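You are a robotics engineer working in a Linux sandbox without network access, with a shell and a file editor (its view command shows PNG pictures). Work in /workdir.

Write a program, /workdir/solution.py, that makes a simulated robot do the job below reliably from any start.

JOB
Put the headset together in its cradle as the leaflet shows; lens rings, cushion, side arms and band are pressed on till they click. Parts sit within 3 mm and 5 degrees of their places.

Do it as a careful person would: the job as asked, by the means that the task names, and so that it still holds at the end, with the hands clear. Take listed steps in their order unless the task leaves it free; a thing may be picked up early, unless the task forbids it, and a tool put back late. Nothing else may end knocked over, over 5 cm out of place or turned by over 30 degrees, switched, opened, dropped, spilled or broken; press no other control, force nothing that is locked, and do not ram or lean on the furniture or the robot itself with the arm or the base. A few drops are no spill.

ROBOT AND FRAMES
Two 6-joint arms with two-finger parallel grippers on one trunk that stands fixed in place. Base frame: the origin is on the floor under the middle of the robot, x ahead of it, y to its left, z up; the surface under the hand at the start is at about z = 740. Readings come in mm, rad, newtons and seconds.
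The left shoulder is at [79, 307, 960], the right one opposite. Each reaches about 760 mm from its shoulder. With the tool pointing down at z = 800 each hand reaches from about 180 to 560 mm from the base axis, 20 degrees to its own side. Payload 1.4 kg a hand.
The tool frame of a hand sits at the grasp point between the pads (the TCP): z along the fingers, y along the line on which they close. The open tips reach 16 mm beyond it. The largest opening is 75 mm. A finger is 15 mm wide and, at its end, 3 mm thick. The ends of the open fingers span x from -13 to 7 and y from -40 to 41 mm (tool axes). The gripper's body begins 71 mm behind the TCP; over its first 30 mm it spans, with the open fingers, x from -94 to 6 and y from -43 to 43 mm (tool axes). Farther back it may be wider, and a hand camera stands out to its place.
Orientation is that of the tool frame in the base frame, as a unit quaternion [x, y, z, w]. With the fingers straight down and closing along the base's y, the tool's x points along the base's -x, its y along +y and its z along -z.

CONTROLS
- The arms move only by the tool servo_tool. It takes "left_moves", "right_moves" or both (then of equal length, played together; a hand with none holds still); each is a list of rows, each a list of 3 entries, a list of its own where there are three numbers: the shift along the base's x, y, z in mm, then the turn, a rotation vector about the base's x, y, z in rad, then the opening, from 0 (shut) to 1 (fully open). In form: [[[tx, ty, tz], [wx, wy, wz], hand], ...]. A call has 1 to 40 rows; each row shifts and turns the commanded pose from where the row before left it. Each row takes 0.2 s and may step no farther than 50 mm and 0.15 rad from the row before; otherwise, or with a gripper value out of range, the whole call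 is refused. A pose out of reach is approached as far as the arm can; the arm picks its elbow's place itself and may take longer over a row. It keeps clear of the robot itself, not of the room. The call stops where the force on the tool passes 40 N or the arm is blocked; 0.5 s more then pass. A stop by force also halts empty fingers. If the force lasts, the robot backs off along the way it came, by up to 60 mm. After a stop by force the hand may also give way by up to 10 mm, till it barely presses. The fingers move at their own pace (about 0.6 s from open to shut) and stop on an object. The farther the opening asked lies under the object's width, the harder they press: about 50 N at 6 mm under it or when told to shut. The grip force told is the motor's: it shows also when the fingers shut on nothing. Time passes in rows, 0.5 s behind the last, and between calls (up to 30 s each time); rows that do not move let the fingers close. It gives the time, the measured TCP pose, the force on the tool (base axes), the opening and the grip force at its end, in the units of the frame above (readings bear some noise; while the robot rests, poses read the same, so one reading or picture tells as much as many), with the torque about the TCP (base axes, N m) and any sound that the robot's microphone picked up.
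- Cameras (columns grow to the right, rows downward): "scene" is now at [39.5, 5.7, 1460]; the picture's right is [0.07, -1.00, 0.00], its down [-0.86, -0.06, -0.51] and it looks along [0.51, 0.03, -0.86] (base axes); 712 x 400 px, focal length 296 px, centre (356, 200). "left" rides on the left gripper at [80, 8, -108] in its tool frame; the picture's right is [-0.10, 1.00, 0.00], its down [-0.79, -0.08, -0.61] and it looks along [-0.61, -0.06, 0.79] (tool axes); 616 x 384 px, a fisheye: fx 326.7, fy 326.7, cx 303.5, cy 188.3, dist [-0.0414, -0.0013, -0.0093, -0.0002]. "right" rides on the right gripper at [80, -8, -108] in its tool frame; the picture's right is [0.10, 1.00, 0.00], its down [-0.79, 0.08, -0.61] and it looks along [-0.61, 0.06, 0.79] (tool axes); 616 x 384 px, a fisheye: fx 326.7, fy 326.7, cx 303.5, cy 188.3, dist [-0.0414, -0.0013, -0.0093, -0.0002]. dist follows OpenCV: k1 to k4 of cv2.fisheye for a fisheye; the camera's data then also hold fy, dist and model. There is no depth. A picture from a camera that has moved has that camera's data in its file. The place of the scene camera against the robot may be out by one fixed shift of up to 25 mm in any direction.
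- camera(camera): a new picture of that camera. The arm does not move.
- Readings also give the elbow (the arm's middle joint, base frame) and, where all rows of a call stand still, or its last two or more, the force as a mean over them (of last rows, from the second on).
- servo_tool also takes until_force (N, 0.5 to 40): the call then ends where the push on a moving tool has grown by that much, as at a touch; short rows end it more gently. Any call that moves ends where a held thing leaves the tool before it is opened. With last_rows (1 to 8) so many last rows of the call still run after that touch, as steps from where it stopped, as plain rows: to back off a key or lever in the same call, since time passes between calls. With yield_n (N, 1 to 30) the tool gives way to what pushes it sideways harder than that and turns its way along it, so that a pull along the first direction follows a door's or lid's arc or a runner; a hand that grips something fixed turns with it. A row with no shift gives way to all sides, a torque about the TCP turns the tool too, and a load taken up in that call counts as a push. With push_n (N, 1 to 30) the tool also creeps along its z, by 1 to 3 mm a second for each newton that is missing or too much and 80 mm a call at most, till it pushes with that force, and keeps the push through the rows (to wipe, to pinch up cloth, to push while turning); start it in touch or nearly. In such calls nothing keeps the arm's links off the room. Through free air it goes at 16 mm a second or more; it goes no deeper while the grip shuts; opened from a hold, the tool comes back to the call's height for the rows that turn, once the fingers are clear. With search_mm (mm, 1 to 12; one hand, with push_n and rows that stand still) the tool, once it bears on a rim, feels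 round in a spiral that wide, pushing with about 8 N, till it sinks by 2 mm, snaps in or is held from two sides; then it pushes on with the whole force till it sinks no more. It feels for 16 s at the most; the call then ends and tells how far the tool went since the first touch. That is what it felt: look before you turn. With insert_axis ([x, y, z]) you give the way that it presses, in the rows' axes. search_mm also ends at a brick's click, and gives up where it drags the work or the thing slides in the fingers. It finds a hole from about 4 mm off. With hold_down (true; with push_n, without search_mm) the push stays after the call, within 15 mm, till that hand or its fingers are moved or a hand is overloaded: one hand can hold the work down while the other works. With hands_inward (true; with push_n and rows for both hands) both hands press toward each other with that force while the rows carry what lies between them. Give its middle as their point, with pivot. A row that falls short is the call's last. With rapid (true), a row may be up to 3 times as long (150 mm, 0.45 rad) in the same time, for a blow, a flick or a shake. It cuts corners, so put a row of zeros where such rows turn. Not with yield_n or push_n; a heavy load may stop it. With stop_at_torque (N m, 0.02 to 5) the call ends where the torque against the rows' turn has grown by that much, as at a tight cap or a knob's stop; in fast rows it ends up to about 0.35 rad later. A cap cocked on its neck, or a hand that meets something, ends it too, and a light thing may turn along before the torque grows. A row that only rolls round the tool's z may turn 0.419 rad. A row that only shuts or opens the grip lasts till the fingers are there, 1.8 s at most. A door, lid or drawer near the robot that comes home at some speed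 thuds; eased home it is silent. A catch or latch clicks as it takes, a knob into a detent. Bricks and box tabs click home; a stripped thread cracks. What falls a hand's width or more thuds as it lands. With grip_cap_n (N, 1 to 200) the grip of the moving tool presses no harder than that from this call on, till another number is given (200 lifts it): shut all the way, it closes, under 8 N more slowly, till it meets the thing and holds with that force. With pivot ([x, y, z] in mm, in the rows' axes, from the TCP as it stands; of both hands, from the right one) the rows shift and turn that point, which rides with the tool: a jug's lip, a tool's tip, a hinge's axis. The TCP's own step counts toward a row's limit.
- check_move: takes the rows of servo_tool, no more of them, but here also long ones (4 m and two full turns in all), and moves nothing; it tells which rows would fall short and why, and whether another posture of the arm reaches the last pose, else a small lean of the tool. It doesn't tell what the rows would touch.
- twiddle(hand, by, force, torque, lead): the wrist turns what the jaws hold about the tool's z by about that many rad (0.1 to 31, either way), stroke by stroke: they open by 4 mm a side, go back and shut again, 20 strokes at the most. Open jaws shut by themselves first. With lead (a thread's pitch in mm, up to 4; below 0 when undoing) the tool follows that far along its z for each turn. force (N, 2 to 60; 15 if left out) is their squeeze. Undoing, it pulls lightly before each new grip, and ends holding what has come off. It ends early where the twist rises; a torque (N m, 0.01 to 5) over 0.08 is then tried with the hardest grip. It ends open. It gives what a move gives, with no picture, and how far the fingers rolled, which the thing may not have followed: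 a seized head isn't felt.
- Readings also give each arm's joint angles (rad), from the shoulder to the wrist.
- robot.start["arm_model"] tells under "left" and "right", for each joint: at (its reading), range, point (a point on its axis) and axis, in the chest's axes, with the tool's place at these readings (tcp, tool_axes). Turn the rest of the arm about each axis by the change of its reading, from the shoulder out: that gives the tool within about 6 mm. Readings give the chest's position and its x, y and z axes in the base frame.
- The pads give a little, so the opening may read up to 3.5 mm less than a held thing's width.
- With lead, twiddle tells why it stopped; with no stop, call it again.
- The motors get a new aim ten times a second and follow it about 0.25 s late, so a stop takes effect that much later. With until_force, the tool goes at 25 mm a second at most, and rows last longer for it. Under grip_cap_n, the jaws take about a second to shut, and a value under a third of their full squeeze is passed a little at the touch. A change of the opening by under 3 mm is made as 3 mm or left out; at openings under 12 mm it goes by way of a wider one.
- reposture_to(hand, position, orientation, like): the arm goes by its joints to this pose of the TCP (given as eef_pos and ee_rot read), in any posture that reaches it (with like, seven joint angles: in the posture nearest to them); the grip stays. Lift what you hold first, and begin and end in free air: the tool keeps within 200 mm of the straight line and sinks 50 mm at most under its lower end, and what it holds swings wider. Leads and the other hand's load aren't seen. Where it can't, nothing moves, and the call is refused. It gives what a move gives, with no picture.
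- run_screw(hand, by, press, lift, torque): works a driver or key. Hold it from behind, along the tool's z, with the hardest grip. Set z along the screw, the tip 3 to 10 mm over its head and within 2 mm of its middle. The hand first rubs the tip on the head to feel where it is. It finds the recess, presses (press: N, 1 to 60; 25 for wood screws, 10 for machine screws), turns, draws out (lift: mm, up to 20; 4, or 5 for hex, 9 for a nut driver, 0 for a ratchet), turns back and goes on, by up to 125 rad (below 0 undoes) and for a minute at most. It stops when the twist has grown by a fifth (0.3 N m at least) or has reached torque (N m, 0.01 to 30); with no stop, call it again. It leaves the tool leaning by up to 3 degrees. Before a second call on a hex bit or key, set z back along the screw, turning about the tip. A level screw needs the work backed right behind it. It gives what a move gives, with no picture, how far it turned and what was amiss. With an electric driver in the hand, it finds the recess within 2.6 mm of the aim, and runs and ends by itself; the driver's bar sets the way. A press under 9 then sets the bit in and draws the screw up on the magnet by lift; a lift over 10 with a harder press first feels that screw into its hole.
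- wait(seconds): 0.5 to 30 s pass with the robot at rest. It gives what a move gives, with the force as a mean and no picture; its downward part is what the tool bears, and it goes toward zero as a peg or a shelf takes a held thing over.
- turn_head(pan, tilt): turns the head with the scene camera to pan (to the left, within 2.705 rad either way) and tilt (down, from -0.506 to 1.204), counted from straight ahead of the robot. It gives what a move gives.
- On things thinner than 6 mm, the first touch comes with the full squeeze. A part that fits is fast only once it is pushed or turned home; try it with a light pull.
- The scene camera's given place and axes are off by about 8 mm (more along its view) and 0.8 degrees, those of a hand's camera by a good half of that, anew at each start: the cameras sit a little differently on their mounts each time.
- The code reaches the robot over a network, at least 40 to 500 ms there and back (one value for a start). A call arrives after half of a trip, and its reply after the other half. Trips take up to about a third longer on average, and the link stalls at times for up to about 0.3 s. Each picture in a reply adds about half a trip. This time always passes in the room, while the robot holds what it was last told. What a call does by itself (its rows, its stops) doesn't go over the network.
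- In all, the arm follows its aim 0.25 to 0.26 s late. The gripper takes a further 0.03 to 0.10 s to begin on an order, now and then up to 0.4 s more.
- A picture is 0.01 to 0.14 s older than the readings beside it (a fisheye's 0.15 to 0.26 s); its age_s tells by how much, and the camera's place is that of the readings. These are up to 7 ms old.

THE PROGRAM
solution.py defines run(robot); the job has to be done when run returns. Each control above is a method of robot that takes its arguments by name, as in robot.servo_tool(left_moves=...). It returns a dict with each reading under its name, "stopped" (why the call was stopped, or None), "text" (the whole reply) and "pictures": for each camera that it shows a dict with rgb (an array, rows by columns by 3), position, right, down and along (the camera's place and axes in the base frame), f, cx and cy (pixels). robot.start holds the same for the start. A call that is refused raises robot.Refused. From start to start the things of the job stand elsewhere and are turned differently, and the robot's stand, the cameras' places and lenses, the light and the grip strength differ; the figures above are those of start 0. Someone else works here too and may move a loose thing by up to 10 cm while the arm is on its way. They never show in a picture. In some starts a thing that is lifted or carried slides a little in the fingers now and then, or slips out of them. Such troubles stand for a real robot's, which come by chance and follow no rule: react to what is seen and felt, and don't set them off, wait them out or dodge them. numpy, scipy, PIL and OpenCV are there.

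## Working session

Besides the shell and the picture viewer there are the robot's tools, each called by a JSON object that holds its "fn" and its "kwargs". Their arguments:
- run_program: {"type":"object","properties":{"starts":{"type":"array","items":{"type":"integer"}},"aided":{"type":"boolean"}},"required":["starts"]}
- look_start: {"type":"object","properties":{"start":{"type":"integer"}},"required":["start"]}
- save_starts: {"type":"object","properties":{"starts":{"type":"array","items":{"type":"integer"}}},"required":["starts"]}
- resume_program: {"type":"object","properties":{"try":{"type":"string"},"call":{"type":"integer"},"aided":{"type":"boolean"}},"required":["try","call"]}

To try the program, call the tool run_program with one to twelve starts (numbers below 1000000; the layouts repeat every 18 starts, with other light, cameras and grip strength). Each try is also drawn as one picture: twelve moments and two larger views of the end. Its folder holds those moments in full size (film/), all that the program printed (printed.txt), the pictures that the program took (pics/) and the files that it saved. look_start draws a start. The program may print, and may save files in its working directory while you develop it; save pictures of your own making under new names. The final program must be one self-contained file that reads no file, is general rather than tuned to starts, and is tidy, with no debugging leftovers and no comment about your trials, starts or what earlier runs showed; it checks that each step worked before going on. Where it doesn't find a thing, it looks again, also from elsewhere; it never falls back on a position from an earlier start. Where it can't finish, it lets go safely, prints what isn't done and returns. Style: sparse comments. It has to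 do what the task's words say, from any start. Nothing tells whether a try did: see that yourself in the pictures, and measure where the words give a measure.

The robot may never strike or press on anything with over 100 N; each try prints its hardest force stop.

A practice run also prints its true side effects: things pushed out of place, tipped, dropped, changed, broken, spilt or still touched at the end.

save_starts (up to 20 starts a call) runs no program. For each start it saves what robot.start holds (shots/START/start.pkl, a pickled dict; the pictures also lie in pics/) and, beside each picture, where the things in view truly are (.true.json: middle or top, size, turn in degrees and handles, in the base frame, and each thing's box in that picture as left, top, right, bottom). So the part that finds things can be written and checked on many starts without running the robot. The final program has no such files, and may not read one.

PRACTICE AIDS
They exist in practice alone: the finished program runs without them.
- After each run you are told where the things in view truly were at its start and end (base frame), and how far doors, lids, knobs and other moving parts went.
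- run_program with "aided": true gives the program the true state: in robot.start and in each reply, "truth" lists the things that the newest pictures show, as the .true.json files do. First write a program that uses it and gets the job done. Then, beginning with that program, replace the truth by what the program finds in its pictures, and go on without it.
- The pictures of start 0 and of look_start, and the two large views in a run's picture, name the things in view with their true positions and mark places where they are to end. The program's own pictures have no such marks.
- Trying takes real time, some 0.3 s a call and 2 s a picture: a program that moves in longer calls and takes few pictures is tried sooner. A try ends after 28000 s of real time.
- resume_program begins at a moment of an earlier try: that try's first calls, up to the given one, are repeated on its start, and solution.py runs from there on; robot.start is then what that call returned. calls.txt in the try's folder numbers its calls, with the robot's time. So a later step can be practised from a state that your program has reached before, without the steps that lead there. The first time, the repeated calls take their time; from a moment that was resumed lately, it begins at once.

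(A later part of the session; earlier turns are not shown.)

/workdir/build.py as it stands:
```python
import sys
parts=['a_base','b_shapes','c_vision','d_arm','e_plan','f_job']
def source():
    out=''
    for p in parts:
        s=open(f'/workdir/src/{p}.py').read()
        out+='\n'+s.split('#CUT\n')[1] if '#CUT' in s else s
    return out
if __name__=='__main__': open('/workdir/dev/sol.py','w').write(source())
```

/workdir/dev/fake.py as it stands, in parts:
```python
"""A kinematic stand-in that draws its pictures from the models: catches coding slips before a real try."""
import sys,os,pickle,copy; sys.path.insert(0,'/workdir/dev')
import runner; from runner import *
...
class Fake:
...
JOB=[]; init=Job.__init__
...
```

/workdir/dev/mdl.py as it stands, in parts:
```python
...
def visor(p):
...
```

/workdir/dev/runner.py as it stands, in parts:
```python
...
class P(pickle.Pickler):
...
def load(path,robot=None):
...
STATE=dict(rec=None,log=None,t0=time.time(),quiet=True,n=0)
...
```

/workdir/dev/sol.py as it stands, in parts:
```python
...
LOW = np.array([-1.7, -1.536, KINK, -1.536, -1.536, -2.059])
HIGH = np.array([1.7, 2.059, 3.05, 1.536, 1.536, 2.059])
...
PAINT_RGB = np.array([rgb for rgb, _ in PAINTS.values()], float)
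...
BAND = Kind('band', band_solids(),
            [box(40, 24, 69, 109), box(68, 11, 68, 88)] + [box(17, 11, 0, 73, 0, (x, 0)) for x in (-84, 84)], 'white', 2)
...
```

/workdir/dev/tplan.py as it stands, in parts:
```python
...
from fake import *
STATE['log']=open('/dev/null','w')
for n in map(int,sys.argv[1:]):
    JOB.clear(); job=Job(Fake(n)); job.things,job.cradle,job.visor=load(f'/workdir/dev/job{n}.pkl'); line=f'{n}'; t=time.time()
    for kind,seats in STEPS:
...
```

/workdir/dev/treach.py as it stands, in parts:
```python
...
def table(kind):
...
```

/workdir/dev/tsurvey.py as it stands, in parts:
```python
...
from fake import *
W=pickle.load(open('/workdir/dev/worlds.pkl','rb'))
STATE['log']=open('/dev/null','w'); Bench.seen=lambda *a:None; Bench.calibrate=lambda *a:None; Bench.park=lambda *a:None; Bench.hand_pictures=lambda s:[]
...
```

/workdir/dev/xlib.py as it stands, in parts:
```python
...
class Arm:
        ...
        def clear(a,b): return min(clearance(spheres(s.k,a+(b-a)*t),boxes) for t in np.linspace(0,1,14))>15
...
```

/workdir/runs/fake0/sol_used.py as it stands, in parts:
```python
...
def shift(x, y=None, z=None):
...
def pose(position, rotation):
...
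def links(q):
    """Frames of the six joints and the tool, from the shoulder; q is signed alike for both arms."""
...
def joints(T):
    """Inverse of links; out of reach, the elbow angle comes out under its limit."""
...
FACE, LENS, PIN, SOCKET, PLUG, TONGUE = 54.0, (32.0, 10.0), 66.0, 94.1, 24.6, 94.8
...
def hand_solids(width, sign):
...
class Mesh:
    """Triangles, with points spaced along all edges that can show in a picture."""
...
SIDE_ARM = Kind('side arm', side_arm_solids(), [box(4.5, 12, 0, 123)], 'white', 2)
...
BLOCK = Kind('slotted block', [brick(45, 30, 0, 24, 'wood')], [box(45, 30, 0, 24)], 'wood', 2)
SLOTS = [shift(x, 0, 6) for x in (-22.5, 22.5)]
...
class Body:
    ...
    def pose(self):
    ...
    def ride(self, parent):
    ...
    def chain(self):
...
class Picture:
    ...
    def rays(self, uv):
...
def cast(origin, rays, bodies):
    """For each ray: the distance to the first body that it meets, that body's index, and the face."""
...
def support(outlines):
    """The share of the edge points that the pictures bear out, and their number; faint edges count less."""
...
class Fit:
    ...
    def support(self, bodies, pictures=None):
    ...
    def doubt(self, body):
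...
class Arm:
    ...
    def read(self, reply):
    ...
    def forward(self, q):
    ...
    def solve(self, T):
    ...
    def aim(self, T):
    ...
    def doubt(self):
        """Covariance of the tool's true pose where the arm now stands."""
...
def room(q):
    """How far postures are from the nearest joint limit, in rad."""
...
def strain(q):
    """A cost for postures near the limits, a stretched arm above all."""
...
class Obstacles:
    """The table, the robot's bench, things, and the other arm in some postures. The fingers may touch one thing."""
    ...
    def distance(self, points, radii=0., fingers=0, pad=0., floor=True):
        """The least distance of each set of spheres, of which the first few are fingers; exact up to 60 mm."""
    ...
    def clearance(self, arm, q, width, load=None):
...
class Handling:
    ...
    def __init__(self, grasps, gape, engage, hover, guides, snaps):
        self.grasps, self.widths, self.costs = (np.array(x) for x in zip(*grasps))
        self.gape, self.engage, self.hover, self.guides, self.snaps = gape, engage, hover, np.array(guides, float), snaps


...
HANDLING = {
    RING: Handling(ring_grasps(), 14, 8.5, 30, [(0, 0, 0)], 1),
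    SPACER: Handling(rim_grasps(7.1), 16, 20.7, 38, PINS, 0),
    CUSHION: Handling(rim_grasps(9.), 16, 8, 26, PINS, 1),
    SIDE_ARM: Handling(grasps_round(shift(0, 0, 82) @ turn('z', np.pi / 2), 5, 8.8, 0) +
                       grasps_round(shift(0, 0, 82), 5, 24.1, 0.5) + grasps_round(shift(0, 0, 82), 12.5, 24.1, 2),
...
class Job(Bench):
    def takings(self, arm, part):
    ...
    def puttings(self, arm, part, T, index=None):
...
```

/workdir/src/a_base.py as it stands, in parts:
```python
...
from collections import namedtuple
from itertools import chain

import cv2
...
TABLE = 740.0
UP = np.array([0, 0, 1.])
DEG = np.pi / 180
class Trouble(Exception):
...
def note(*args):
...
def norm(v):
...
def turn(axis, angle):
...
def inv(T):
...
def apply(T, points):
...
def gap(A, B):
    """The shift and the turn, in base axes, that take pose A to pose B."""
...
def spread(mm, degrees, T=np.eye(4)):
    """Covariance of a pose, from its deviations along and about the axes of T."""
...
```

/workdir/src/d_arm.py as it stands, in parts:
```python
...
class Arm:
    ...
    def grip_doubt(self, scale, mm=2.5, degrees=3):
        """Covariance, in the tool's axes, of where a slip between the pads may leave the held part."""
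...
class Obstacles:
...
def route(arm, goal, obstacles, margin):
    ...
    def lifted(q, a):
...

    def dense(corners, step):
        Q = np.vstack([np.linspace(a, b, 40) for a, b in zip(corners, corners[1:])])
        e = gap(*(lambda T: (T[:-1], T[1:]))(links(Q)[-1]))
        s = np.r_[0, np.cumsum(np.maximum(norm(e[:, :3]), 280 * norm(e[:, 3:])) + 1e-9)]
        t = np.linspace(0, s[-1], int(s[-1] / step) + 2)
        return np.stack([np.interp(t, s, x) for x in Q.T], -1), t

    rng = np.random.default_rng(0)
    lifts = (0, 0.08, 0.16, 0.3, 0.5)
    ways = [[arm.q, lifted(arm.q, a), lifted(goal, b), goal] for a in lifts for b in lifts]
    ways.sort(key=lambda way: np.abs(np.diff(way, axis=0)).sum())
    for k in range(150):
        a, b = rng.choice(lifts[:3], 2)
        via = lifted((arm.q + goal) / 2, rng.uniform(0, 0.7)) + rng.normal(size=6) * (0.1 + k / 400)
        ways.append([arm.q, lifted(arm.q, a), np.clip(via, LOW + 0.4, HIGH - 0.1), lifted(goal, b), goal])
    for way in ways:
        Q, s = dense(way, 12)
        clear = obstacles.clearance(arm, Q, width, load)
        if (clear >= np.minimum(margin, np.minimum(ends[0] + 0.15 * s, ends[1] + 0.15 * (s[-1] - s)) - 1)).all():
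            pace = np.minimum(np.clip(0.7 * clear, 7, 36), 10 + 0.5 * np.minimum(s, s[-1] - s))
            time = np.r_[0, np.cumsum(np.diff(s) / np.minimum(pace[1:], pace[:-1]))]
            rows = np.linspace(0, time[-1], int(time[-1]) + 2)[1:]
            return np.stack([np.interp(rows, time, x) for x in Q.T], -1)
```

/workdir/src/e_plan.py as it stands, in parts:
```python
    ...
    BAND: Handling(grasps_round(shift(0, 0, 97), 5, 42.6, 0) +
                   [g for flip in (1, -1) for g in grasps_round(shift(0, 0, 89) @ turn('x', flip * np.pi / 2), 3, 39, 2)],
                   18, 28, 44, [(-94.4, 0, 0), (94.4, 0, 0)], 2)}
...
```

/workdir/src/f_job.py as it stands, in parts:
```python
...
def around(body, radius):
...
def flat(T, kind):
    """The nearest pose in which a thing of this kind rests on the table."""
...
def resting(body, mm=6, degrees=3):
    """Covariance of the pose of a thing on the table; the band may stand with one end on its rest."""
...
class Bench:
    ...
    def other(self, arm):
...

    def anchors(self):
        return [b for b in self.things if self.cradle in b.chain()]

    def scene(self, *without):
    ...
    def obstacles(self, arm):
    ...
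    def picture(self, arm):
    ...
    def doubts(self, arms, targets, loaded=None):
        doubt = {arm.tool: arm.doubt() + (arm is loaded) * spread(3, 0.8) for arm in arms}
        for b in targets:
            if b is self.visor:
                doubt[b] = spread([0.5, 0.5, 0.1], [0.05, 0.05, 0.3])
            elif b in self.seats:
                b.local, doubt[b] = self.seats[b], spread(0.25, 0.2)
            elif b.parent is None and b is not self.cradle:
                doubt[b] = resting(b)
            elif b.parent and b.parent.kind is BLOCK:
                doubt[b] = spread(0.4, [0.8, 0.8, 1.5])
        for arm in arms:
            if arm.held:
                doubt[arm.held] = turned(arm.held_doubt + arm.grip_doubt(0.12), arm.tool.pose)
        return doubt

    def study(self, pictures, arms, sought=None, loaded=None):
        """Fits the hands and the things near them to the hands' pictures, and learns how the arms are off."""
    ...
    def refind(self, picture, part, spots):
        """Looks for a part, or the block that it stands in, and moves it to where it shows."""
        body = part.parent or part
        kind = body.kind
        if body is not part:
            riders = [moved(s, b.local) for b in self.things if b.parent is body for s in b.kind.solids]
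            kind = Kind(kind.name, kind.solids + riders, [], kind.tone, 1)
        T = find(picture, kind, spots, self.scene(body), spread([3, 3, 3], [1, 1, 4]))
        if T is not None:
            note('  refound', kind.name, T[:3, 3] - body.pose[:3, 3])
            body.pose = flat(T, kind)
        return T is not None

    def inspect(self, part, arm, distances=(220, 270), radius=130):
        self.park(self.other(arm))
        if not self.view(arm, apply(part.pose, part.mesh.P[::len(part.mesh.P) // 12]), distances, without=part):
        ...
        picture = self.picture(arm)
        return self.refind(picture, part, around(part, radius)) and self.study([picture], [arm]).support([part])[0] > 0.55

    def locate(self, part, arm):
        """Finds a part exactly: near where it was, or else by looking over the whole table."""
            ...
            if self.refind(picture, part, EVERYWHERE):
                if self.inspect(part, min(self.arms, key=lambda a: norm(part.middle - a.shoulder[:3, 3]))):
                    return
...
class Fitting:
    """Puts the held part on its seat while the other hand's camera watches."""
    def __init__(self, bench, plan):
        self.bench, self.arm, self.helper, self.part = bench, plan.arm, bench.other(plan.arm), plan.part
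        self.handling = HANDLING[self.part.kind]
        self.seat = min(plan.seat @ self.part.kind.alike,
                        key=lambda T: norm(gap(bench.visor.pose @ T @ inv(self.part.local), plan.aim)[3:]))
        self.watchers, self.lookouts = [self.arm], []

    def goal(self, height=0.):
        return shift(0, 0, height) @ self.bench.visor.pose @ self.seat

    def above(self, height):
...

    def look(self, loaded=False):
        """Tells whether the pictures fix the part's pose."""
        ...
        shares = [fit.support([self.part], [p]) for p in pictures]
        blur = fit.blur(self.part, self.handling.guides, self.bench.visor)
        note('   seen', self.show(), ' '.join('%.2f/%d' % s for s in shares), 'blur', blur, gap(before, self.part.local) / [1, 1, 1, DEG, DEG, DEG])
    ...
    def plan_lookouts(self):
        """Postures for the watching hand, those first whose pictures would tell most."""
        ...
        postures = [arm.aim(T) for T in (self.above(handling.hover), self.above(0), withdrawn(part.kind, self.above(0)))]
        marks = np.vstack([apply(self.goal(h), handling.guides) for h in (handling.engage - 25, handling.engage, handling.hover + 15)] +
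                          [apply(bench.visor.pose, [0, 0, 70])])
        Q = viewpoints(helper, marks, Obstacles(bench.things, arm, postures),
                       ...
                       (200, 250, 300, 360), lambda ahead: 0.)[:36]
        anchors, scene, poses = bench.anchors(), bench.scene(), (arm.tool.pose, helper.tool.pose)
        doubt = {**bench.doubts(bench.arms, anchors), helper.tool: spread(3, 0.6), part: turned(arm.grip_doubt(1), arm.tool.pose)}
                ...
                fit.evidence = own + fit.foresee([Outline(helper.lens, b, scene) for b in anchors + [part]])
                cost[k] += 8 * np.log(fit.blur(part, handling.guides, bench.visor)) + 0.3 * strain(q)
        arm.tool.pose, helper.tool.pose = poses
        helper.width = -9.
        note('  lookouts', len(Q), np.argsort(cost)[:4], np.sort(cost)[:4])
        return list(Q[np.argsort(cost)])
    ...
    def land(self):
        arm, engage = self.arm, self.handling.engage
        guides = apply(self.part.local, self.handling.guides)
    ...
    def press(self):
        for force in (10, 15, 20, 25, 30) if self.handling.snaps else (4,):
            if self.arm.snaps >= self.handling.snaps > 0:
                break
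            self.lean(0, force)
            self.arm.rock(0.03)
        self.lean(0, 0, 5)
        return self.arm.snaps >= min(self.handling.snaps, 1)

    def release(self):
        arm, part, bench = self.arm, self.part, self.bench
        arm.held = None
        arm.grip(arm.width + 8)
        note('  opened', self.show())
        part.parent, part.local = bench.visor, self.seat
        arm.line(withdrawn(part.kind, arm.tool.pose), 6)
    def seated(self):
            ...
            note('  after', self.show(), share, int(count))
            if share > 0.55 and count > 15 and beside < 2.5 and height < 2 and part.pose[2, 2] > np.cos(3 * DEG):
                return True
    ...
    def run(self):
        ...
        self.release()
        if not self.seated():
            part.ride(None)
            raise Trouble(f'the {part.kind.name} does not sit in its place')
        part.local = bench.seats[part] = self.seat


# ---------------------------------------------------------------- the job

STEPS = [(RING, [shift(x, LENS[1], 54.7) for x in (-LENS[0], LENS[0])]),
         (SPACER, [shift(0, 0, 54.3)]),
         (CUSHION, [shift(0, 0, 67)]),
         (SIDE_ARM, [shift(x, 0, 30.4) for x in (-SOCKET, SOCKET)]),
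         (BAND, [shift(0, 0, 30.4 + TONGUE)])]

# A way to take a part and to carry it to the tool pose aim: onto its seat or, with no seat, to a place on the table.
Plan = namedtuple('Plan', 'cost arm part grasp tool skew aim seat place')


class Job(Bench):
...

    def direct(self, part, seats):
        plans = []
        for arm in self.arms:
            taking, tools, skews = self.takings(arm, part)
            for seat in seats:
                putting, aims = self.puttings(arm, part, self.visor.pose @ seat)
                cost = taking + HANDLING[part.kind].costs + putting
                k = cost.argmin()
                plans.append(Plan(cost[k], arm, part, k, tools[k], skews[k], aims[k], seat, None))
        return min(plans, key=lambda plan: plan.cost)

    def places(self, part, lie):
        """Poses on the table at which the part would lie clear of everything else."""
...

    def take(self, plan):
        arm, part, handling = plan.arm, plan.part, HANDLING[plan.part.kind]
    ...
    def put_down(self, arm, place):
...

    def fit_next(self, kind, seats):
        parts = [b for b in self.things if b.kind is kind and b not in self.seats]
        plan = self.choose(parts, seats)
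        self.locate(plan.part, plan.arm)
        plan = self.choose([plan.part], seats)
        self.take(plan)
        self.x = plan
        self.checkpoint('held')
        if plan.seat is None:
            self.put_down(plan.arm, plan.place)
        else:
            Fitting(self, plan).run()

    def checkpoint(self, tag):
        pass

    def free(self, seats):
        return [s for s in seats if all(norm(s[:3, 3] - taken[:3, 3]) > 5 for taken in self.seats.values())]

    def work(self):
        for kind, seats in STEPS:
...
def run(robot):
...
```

```bash
cd /workdir; cat > dev/t1.py <<'E'
import sys; sys.path.insert(0,'/workdir/dev')
from fake import *
W=pickle.load(open('/workdir/dev/worlds.pkl','rb'))
STATE['log']=open('/dev/null','w')
def runs(c):
    i=np.flatnonzero(np.isfinite(c)); 
    return ','.join(f'{g[0]}-{g[-1]}' for g in np.split(i,np.flatnonzero(np.diff(i)>1)+1) if len(g) and g[0]<74)
for n in range(18):
    JOB.clear(); job=Job(Fake(n)); job.things,job.cradle,job.visor=load(f'/workdir/dev/job{n}.pkl')
    d=[T for name,T in W[n] if name=='visor'][0][:3,3]-job.visor.pose[:3,3]; d[2]=0
    for b in job.things:
        if b.parent is None: b.pose=shift(d)@b.pose
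    for kind,seats in STEPS[:3]:
        for p,s in zip([b for b in job.things if b.kind is kind],seats): p.parent=job.visor; p.local=s
    blk=[b for b in job.things if b.kind is BLOCK][0]
    line=f'{n} v{job.visor.pose[:2,3].round()} b{blk.pose[:2,3].round()} y{np.arctan2(blk.pose[1,0],blk.pose[0,0])/DEG%180:.0f}'
    for arm in job.arms:
        parts=[b for b in job.things if b.kind is SIDE_ARM]
        line+=f' ||{arm.name[0]} '+' / '.join(runs(job.takings(arm,p)[0]) for p in parts)+' L '+runs(job.puttings(arm,parts[0],job.visor.pose@STEPS[3][1][0])[0])
    print(line.replace('. ',' ').replace('.]',']'))
E
python3 dev/t1.py | cut -c1-260
```

```text
0 v[500 -30] b[ 495 -205] y23 ||l 25-27 /  L 20-29,46-54,58-66 ||r 14-26,55-65 / 14-23,56-65 L 23-29,61-61
1 v[500 -30] b[ 481 -225] y12 ||l  /  L 20-29,46-54,58-66 ||r 13-23,55-64 / 14-23,55-65 L 23-29,61-61
2 v[500  19] b[ 379 -228] y23 ||l 23-28 / 23-28 L 20-29,44-55,57-65 ||r 9-24,53-61 / 9-25,53-63 L 25-29
3 v[500  70] b[506 -80] y1 ||l 23-23,59-65 / 61-65 L 19-28,45-64 ||r 8-27,56-65 / 9-17,21-27,57-65 L 26-29
4 v[500  70] b[ 486 -144] y141 ||l 61-65 / 59-65 L 19-28,46-64 ||r 19-28,47-53,55-65 / 18-28,45-65 L 26-29
5 v[500 119] b[ 481 -159] y179 ||l 24-24,61-65 / 63-65 L 19-28,47-62 ||r 15-22,55-65 / 14-23,56-65 L 29-29
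6 v[500  20] b[ 494 -157] y31 ||l 23-28 /  L 20-29,44-55,57-65 ||r 14-26,55-65 / 14-23,56-65 L 25-29
7 v[500 120] b[597 -61] y13 ||l 63-65 / 64-65 L 19-28,47-63 ||r 59-65 / 60-65 L 29-29
8 v[549  20] b[ 420 -200] y165 ||l 62-65 / 24-28,60-65 L 21-29,45-52,60-65 ||r 11-25,54-65 / 8-28,53-65 L 26-29
9 v[499 170] b[583   3] y19 ||l 23-23,61-65 / 62-65 L 19-28,49-61 ||r 59-65 / 60-65 L 
10 v[549 119] b[ 497 -163] y179 ||l 25-25,62-65 / 63-65 L 20-29 ||r 15-22,55-65 / 15-26,56-65 L 
11 v[500 169] b[495 -16] y152 ||l 58-65 / 57-65 L 19-28,49-61 ||r 21-27,47-54,58-65 / 20-28,45-55,57-65 L 
12 v[500  69] b[ 383 -217] y12 ||l 23-28 / 23-28 L 19-28,46-64 ||r 10-23,53-60 / 10-24,54-63 L 26-29
13 v[599  69] b[ 489 -222] y163 ||l 28-28,62-65 / 64-65 L 22-29 ||r 13-25,55-65 / 15-25,55-65 L 29-29
14 v[599  69] b[ 470 -201] y168 ||l 63-65 / 26-28,62-65 L 22-29 ||r 8-28,55-65 / 8-28,54-65 L 29-29
15 v[499 169] b[517 -67] y13 ||l 22-23,60-65 / 61-65 L 19-28,49-61 ||r 12-22,56-65 / 58-65 L 
16 v[499  70] b[ 422 -203] y166 ||l 62-65 / 24-25,61-65 L 19-28,46-64 ||r 9-27,54-65 / 9-27,53-65 L 26-29
17 v[500  70] b[ 491 -124] y21 ||l 23-27 / 23-23 L 19-28,46-64 ||r 13-24,55-65 / 16-21,56-65 L 27-29
```

```bash
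cd /workdir; python3 - <<'E'
s=open('src/f_job.py').read()
# Fitting on any base
s=s.replace('''        self.handling = HANDLING[self.part.kind]
        self.seat = min(plan.seat @ self.part.kind.alike,
                        key=lambda T: norm(gap(bench.visor.pose @ T @ inv(self.part.local), plan.aim)[3:]))
        self.watchers, self.lookouts = [self.arm], []

    def goal(self, height=0.):
        return shift(0, 0, height) @ self.bench.visor.pose @ self.seat
''','''        self.handling, self.base, self.final = HANDLING[self.part.kind], plan.base, plan.final
        self.seat = min(plan.place @ self.part.kind.alike,
                        key=lambda T: norm(gap(self.base.pose @ T @ inv(self.part.local), plan.aim)[3:]))
        self.engage = 18 if self.base.kind is BLOCK else self.handling.engage
        self.watchers, self.lookouts = [self.arm], []

    def goal(self, height=0.):
        return shift(0, 0, height) @ self.base.pose @ self.seat
''')
a=s.index('    def look(self, loaded'); b=s.index('# ---------------------------------------------------------------- the job')
body=s[a:b]
body=body.replace('self.handling.engage','self.engage').replace('handling.engage','self.engage')
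body=body.replace("self.handling.guides, self.bench.visor)","self.handling.guides, self.base)").replace("handling.guides, bench.visor)","handling.guides, self.base)")
body=body.replace("[apply(bench.visor.pose, [0, 0, 70])]","[self.base.middle + 25 * UP]")
body=body.replace("anchors, scene, poses = bench.anchors(),","anchors, scene, poses = [b for b in bench.things if self.base.chain()[-1] in b.chain()],")
body=body.replace('''        for force in (10, 15, 20, 25, 30) if self.handling.snaps else (4,):
            if self.arm.snaps >= self.handling.snaps > 0:
                break
''','''        snaps = self.handling.snaps * self.final
        for force in (10, 15, 20, 25, 30) if snaps else (3,):
            if self.arm.snaps >= snaps > 0:
                break
''').replace("return self.arm.snaps >= min(self.handling.snaps, 1)","return self.arm.snaps >= min(snaps, 1)")
body=body.replace("part.parent, part.local = bench.visor, self.seat","part.parent, part.local = self.base, self.seat").replace("arm, part, bench = self.arm, self.part, self.bench\n        arm.held = None","arm, part = self.arm, self.part\n        arm.held = None")
body=body.replace('''        if not self.seated():
            part.ride(None)
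            raise Trouble(f'the {part.kind.name} does not sit in its place')
        part.local = bench.seats[part] = self.seat
''','''        if not self.seated():
            part.ride(None)
            raise Trouble(f'the {part.kind.name} does not sit in its place')
        if self.final or arm.snaps:
            part.local = bench.seats[part] = self.seat
''').replace("height < 2 and part.pose[2, 2]","height < 3.5 - 1.5 * self.final and part.pose[2, 2]")
s=s[:a]+body+s[b:]
s=s.replace('''# A way to take a part and to carry it to the tool pose aim: onto its seat or, with no seat, to a place on the table.
Plan = namedtuple('Plan', 'cost arm part grasp tool skew aim seat place')
''','''# A way to take a part and carry it to a place on a base (None: the table), where the tool ends at aim.
Plan = namedtuple('Plan', 'cost arm part grasp tool skew aim base place final', defaults=[None] * 9)
''')
s=s.replace("aims[k], seat, None))","aims[k], self.visor, seat, True))")
s=s.replace('''    def direct(self, part, seats):
        plans = []
        for arm in self.arms:
            taking, tools, skews = self.takings(arm, part)
            for seat in seats:
                putting, aims = self.puttings(arm, part, self.visor.pose @ seat)
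                cost = taking + HANDLING[part.kind].costs + putting
                k = cost.argmin()
                plans.append(Plan(cost[k], arm, part, k, tools[k], skews[k], aims[k], self.visor, seat, True))
        return min(plans, key=lambda plan: plan.cost)

''','')
a=s.index('    def places(self'); b=s.index('    def take(self')
s=s[:a]+'''    def vacant(self, part, T):
        return all(norm(b.pose[:3, 3] - T[:3, 3]) > 12 for b in self.things if b.kind is part.kind and b is not part)

    def places(self, part):
        """Where the part may be left for a while, as (base, place): clear of everything on the table, or in a hole."""
        T = flat(part.pose, part.kind)
        x, y, yaw = (v.ravel() for v in np.meshgrid(np.arange(330, 600, 45), np.arange(-450, 460, 45), np.arange(12) * np.pi / 6))
        places = shift(x, y, TABLE) @ turn('z', yaw) @ shift(*-T[:2, 3], -TABLE) @ T
        points = apply(places, part.mesh.P[::len(part.mesh.P) // 60])
        clear = Obstacles([b for b in self.things if b is not part]).distance(points, floor=False)
        places = [(None, T) for T in places[(clear > 30) & (points[..., 0].min(1) > 285)]]
        if part.kind is not SIDE_ARM:
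            return places
        holes = [(self.visor, T) for T in SOCKETS] + [(b, T) for b in self.things if b.kind is BLOCK for T in SLOTS]
        return [(b, T) for b, T in holes if self.vacant(part, b.pose @ T)] + places * (part.parent is None)

    def plan(self, part, seat):
        """The best way to bring a part to its seat or, if that is easier, to a place from which it can be put on."""
        handling, plans = HANDLING[part.kind], [Plan(np.inf)]
        if not self.vacant(part, self.visor.pose @ seat):
            return plans[0]
        takings = {arm: self.takings(arm, part) for arm in self.arms}
        seatings = {arm: self.puttings(arm, part, self.visor.pose @ seat) for arm in self.arms}

        def consider(puttings, extra, *target):
            for arm, (taking, tools, skews) in takings.items():
                cost = taking + handling.costs + puttings[arm][0] + extra
                k = cost.argmin()
                plans.append(Plan(cost[k], arm, part, k, tools[k], skews[k], puttings[arm][1][k], *target))

        consider(seatings, 0, self.visor, seat, True)
        places = self.places(part) if min(plan.cost for plan in plans) > 8 else []
        if places:
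            poses = np.array([base.pose @ T if base else T for base, T in places])
            way = norm(poses[:, :3, 3] - part.pose[:3, 3]) / 250 + 1
            there, on = np.full((2, len(places)), np.inf)
            for arm in self.arms:
                index = np.flatnonzero(np.isfinite(takings[arm][0]) | np.isfinite(seatings[arm][0]))
                q = arm.solve(poses[:, None] @ part.kind.alike[:, None, None] @ handling.grasps[index])
                ease = np.where(room(q) > 0.15, strain(q), np.inf).min(0) + handling.costs[index]
                there = np.minimum(there, (ease + takings[arm][0][index]).min(1, initial=np.inf))
                on = np.minimum(on, (ease + seatings[arm][0][index]).min(1, initial=np.inf))
            for i in np.argsort(there + np.minimum(on, 30) + way - 50 * np.array([bool(base) for base, _ in places]))[:30]:
                puttings = {arm: self.puttings(arm, part, poses[i]) for arm in self.arms}
                onward = min((puttings[arm][0] + handling.costs + seatings[arm][0]).min() for arm in self.arms)
                consider(puttings, onward + way[i], *places[i], False)
        return min(plans, key=lambda plan: plan.cost)

    def choose(self, parts, seats):
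        """The next move for one of these like parts, with an eye on the one that is left; gives it with the seat."""
        options = []
        for part, seat in product(parts, seats):
            plan, was = self.plan(part, seat), (part.parent, part.local)
            part.parent, part.local = self.visor, seat
            rest = [self.plan(p, s).cost for p, s in product(parts, seats) if p is not part and s is not seat]
            part.parent, part.local = was
            options.append((plan.cost + min(sum(rest), 100), plan, seat))
        return min(options, key=lambda option: option[0])[1:]

'''+s[b:]
a=s.index('    def fit_next('); b=s.index('    def checkpoint(')
s=s[:a]+'''    def fit_next(self, kind, seats):
        parts = [b for b in self.things if b.kind is kind and b not in self.seats]
        if not parts:
            raise Trouble(f'no {kind.name} was found')
        plan, seat = self.choose(parts, seats)
        part = plan.part or parts[0]
        self.locate(part, plan.arm or self.nearest(part))
        plan = self.plan(part, seat)
        if not plan.arm:
            raise Trouble(f'no way to take the {kind.name}')
        note(kind.name, plan.arm.name, plan.cost, plan.grasp, plan.skew, 'direct' if plan.final else plan.place[:3, 3])
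        self.take(plan)
        self.x = plan
        self.checkpoint('held')
        if plan.base:
            Fitting(self, plan).run()
        else:
            self.put_down(plan.arm, plan.place)

'''+s[b:]
s=s.replace("(SIDE_ARM, [shift(x, 0, 30.4) for x in (-SOCKET, SOCKET)]),","(SIDE_ARM, SOCKETS),").replace("STEPS = [","SOCKETS = [shift(x, 0, 30.4) for x in (-SOCKET, SOCKET)]\nSTEPS = [")
s=s.replace("if self.inspect(part, min(self.arms, key=lambda a: norm(part.middle - a.shoulder[:3, 3]))):","if self.inspect(part, self.nearest(part)):")
s=s.replace('''    def anchors(self):''','''    def nearest(self, body):
        return min(self.arms, key=lambda arm: norm(body.middle - arm.shoulder[:3, 3]))

    def anchors(self):''')
s=s.replace('''        return self.refind(picture, part, around(part, radius)) and self.study([picture], [arm]).support([part])[0] > 0.55
''','''        if part.parent is not self.visor and not self.refind(picture, part, around(part, radius)):
            return False
        return self.study([picture], [arm]).support([part])[0] > 0.55
''')
s=s.replace('''            elif b.parent and b.parent.kind is BLOCK:
                doubt[b] = spread(0.4, [0.8, 0.8, 1.5])
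''','''            elif b.parent and b.parent.kind:
                doubt[b] = spread(0.4, [0.8, 0.8, 1.5])
''')
s=s.replace('''        body = part.parent or part
        fit = self.study([self.picture(arm)], [arm], {body: resting(body)})
        if fit.support([part, body])[0] < 0.55:''','''        body = part.chain()[-1]
        fit = self.study([self.picture(arm)], [arm], {} if body is self.cradle else {body: resting(body)})
        if fit.support([part, body])[0] < 0.55:''')
s=s.replace('''        body = part.parent or part
        kind = body.kind
''','''        if part.parent is self.visor:
            part.ride(None)
        body = part.parent or part
        kind = body.kind
''')
s=s.replace('''            if b is self.visor:
                doubt[b] = spread([0.5''','''            if b is self.cradle:
                continue
            if b is self.visor:
                doubt[b] = spread([0.5''').replace("elif b.parent is None and b is not self.cradle:","elif b.parent is None:")
open('src/f_job.py','w').write(s)
s=open('src/a_base.py').read()
s=s.replace('import chain\n','import chain, product\n')
open('src/a_base.py','w').write(s)
s=open('dev/tplan.py').read()
a=s.index("            try: p=")
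s=s[:a]+'''            p,seat=job.choose(parts,job.free(seats))
            if not p.arm: line+=f' |{kind.name[:4]} NONE'; break
            line+=f' |{kind.name[:4]} {p.arm.name[0]}{p.cost:.1f}'+(f' skew{p.skew/DEG:.0f}' if p.skew else '')
            p.part.parent,p.part.local=p.base,p.place
            if p.final: job.seats[p.part]=p.place
            else: line+=f' via {p.base and p.base.kind.name} {p.place[:2,3]}'
            if len(line)>400: break
    print(line,f'{time.time()-t:.0f}s',flush=True)
'''
open('dev/tplan.py','w').write(s)
E
python3 build.py; (python3 dev/tplan.py 0 1 2 3 4 5 6 7 8 & python3 dev/tplan.py 9 10 11 12 13 14 15 16 17 ; wait) 2>&1 | sort -n; cat > dev/t1.py <<'E'
import sys; sys.path.insert(0,'/workdir/dev')
from runner import *
import glob
f=sorted(glob.glob('/workdir/runs/fake0/st/*'))[-1]; job=load(f)[0]; l,r=job.arms
print(r.q,r.tool.pose[:3,3],r.tool.pose[:3,2]); l.q=l.park; l.tool.pose=l.forward(l.q); ob=job.obstacles(r)
Q=np.linspace(r.q,r.park,12); print(ob.clearance(r,Q,r.width))
for b in job.things: print(b.kind.name,Obstacles([b]).clearance(r,Q,r.width))
E
python3 dev/t1.py
```

```text
0 |lens r4.8 |lens r4.1 |spac l4.3 |cush l5.5 |side r3.7 |side r2.8 |band r6.5 1s
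1 |lens r5.5 |lens r3.9 |spac r3.7 |cush l3.9 |side r4.6 |side r2.8 |band r3.0 1s
2 |lens r4.4 |lens l3.8 |spac l4.6 |cush l3.8 |side r2.9 |side l2.7 |band r3.7 1s
3 |lens l4.4 |lens l3.6 |spac l3.6 |cush l3.5 |side l3.2 |side r3.0 |band r16.4 skew-15 2s
4 |lens r5.4 |lens l3.8 |spac l4.0 |cush l3.6 |side l3.2 |side r2.4 |band r3.4 1s
5 |lens l6.3 |lens l3.8 |spac l3.5 |cush l3.8 |side l4.6 |side r3.0 |band r3.9 2s
6 |lens r4.1 |lens l3.9 |spac l3.7 |cush l3.5 |side l3.0 |side r2.7 |band r2.9 1s
7 |lens l3.8 |lens l3.9 |spac l3.6 |cush l3.3 |side l5.2 |side r3.1 |band r3.8 2s
8 |lens l4.6 |lens l4.2 |spac l4.7 |cush l4.1 |side r2.8 |side l2.8 |band r3.9 1s
9 |lens l4.4 |lens r7.2 |spac l3.5 |cush l3.4 |side l4.4 |side r3.5 |band l4.7 6s
10 |lens l4.9 |lens l4.6 |spac l3.8 |cush l8.9 |side l4.1 |side r3.8 |band l4.5 2s
11 |lens l3.4 |lens l3.8 |spac l3.4 |cush l3.8 |side l3.2 |side r2.8 |band l7.5 1s
12 |lens r5.1 |lens l3.8 |spac l4.0 |cush l3.6 |side l3.2 |side l2.6 |band r3.8 1s
13 |lens l6.0 |lens l5.8 |spac l6.7 |cush l14.8 via None [420. 405.] |cush l5.1 |side r10.3 via visor [94.1  0. ] |side l3.8 |side r3.6 |band r7.2 via None [ 465. -225.] |band l4.1 2s
14 |lens l6.2 |lens l5.8 |spac l5.0 |cush l5.2 |side l4.3 |side r3.1 |band r4.0 1s
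15 |lens l3.4 |lens l3.5 |spac l3.5 |cush l3.3 |side l3.3 |side r3.1 |band r4.2 1s
16 |lens l3.8 |lens r5.2 |spac l3.6 |cush l3.6 |side l3.6 |side r2.5 |band r3.7 1s
17 |lens l3.8 |lens r5.9 |spac l3.9 |cush l3.4 |side l3.0 |side r2.8 |band r4.7 1s
[ 1.   0.8  1.8 -1.1 -1.4  1.6] [447.5 -17.  954. ] [ 0.9 -0.4  0. ]
[ 13.5 -14.9 -18.2  41.3  60.   60.   60.   60.   60.   60.   60.   60. ]
cradle [60. 60. 60. 60. 60. 60. 60. 60. 60. 60. 60. 60.]
visor [60. 60. 60. 60. 60. 60. 60. 60. 60. 60. 60. 60.]
leaflet [60. 60. 60. 60. 60. 60. 60. 60. 60. 60. 60. 60.]
spacer [60. 60. 60. 60. 60. 60. 60. 60. 60. 60. 60. 60.]
cushion [60. 60. 60. 60. 60. 60. 60. 60. 60. 60. 60. 60.]
band [ 13.5 -14.9 -18.2  41.3  60.   60.   60.   60.   60.   60.   60.   60. ]
slotted block [60. 60. 60. 60. 60. 60. 60. 60. 60. 60. 60. 60.]
side arm [60.  59.5 51.9 60.  60.  60.  60.  60.  60.  60.  60.  60. ]
side arm [60.  44.5 60.  60.  60.  60.  60.  60.  60.  60.  60.  60. ]
band rest [60. 60. 60. 60. 60. 60. 60. 60. 60. 60. 60. 60.]
lens ring [60. 60. 60. 60. 60. 60. 60. 60. 60. 60. 60. 60.]
lens ring [60. 60. 60. 60. 60. 60. 60. 60. 60. 60. 60. 60.]
```

```bash
cd /workdir; python3 - <<'E'
s=open('src/d_arm.py').read()
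a=s.index("    rng = np.random.default_rng(0)\n    lifts"); b=s.index("    for way in ways:")
s=s[:a]+'''    def backed(q, mm):
        p = joints(links(q)[-1] @ shift(0, 0, -mm))
        return p if room(p) > 0 else q

    rng = np.random.default_rng(0)
    lifts = (0, 0.08, 0.16, 0.3, 0.5)
    ways = [[arm.q, backed(arm.q, c), lifted(backed(arm.q, c), a), lifted(backed(goal, d), b), backed(goal, d), goal]
            for a in lifts for b in lifts for c in (0, 70) for d in (0, 70)]
    ways.sort(key=lambda way: np.abs(np.diff(way, axis=0)).sum())
    for k, way in enumerate(2 * ways):
        via = lifted((arm.q + goal) / 2, rng.uniform(0, 0.7)) + rng.normal(size=6) * (0.1 + k / 500)
        ways.append(way[:3] + [np.clip(via, LOW + 0.4, HIGH - 0.1)] + way[3:])
'''+s[b:]
open('src/d_arm.py','w').write(s)
s=open('src/e_plan.py').read()
s=s.replace("3, 39, 2)]","3, 39, 5)]")
open('src/e_plan.py','w').write(s)
s=open('src/f_job.py').read()
s=s.replace("note('  lookouts', len(Q), np.argsort(cost)[:4], np.sort(cost)[:4])","note('  lookouts', len(Q), np.argsort(cost)[:4], np.sort(cost)[:4]); self.costs = np.sort(cost)")
open('src/f_job.py','w').write(s)
E
python3 build.py; cat > dev/tlook.py <<'E'
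import sys; sys.path.insert(0,'/workdir/dev')
from fake import *
STATE['log']=open('/dev/null','w'); ims=[]
def draw(job,arm):
    p=arm.lens; scene=job.scene(); uv=np.stack(np.meshgrid(np.arange(0,616.,2),np.arange(0,384.,2)),-1).reshape(-1,2)
    depth,ow,fa=[np.concatenate(x) for x in zip(*[cast(p.eye.pose[:3,3],r,scene) for r in np.array_split(p.rays(uv),6)])]
    col=np.zeros((len(uv),3))+PAINT_RGB[0]
    for k,b in enumerate(scene): col[ow==k]=PAINT_RGB[b.mesh.paint[fa[ow==k]]]*(0.75+0.25*b.mesh.N[fa[ow==k]]@b.pose[2,:3])[:,None]
    return col.reshape(192,308,3).astype(np.uint8)[::-1,::-1,::-1]
for n in map(int,sys.argv[2:]):
    JOB.clear(); job=Job(Fake(n)); job.things,job.cradle,job.visor=load(f'/workdir/dev/job{n}.pkl'); line=f'{n}'; t=time.time()
    for a in job.arms: a.doubt=lambda:spread(2,0.5)
    for kind,seats in STEPS:
        while job.free(seats):
            parts=[b for b in job.things if b.kind is kind and b not in job.seats]
            p,seat=job.choose(parts,job.free(seats))
            if p.final and kind in (SIDE_ARM,BAND):
                a=p.arm; h=job.other(a); h.q=h.park; p.part.local=inv(p.tool)@p.part.pose; p.part.parent=a.tool; a.held=p.part; a.held_doubt=a.grip_doubt(1)
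                a.tool.mesh=Mesh(hand_solids(HANDLING[kind].widths[p.grasp],a.sign),5)
                F=Fitting(job,p); Q=F.plan_lookouts(); line+=f' |{kind.name[:4]} {a.name[0]}{p.grasp} n{len(Q)} {F.costs[:2]}'
                if kind is BAND and Q:
                    a.tool.pose=F.above(F.engage+4); h.tool.pose=h.forward(Q[0]); ims.append(draw(job,h))
                a.held=None
            p.part.parent,p.part.local=p.base,p.place
            if p.final: job.seats[p.part]=p.place
    print(line,f'{time.time()-t:.0f}s',flush=True)
cv2.imwrite(f'/workdir/pics/s{sys.argv[1]}.png',np.hstack(ims))
E
(python3 dev/tlook.py 1 0 1 3 5 8 & python3 dev/tlook.py 2 9 10 11 13 15 ; wait) 2>&1 | sort -n; python3 -c "
import cv2,numpy as np
a,b=[cv2.imread(f'/workdir/pics/s{i}.png') for i in (1,2)]; w=max(a.shape[1],b.shape[1])
cv2.imwrite('/workdir/pics/s.png',np.vstack([np.pad(x,((0,0),(0,w-x.shape[1]),(0,0))) for x in (a,b)]))"
```

```text
0 |side r24 n8 [2.1  2.14] |side r61 n36 [-1.16 -0.66] |band r100 n36 [3.53 5.01] 13s
1 |side r61 n29 [7.74 7.93] |side r61 n36 [-1.19 -0.66] |band r26 n36 [12.79 13.73] 16s
3 |side l62 n36 [-1.73 -0.49] |side r62 n36 [-1.94 -1.83] |band r27 n36 [8.38 9.23] 17s
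5 |side l24 n19 [3.21 3.23] |side r62 n36 [-2.26 -1.7 ] |band r27 n36 [11.8  12.12] 15s
8 |side r23 n20 [2.41 3.04] |side l25 n21 [2.14 3.71] |band r27 n36 [11.2  11.76] 18s
9 |side l23 n15 [2.66 3.21] |side r63 n36 [-0.84 -0.59] |band r28 n36 [11.6  11.75] 18s
10 |side l25 n18 [3.5  3.52] |side r63 n36 [-1.05 -0.51] |band r28 n36 [11.59 11.8 ] 15s
11 |side l60 n26 [-0.27 -0.19] |side r25 n16 [3.12 4.02] |band r28 n36 [11.59 12.34] 14s
13 |side l26 n15 [4.49 4.58] |side r25 n16 [3.65 4.18] |band l56 n7 [7.13 7.67] 8s
15 |side l23 n18 [2.86 3.22] |side r63 n36 [-0.73 -0.52] |band r27 n36 [11.54 12.3 ] 17s
```

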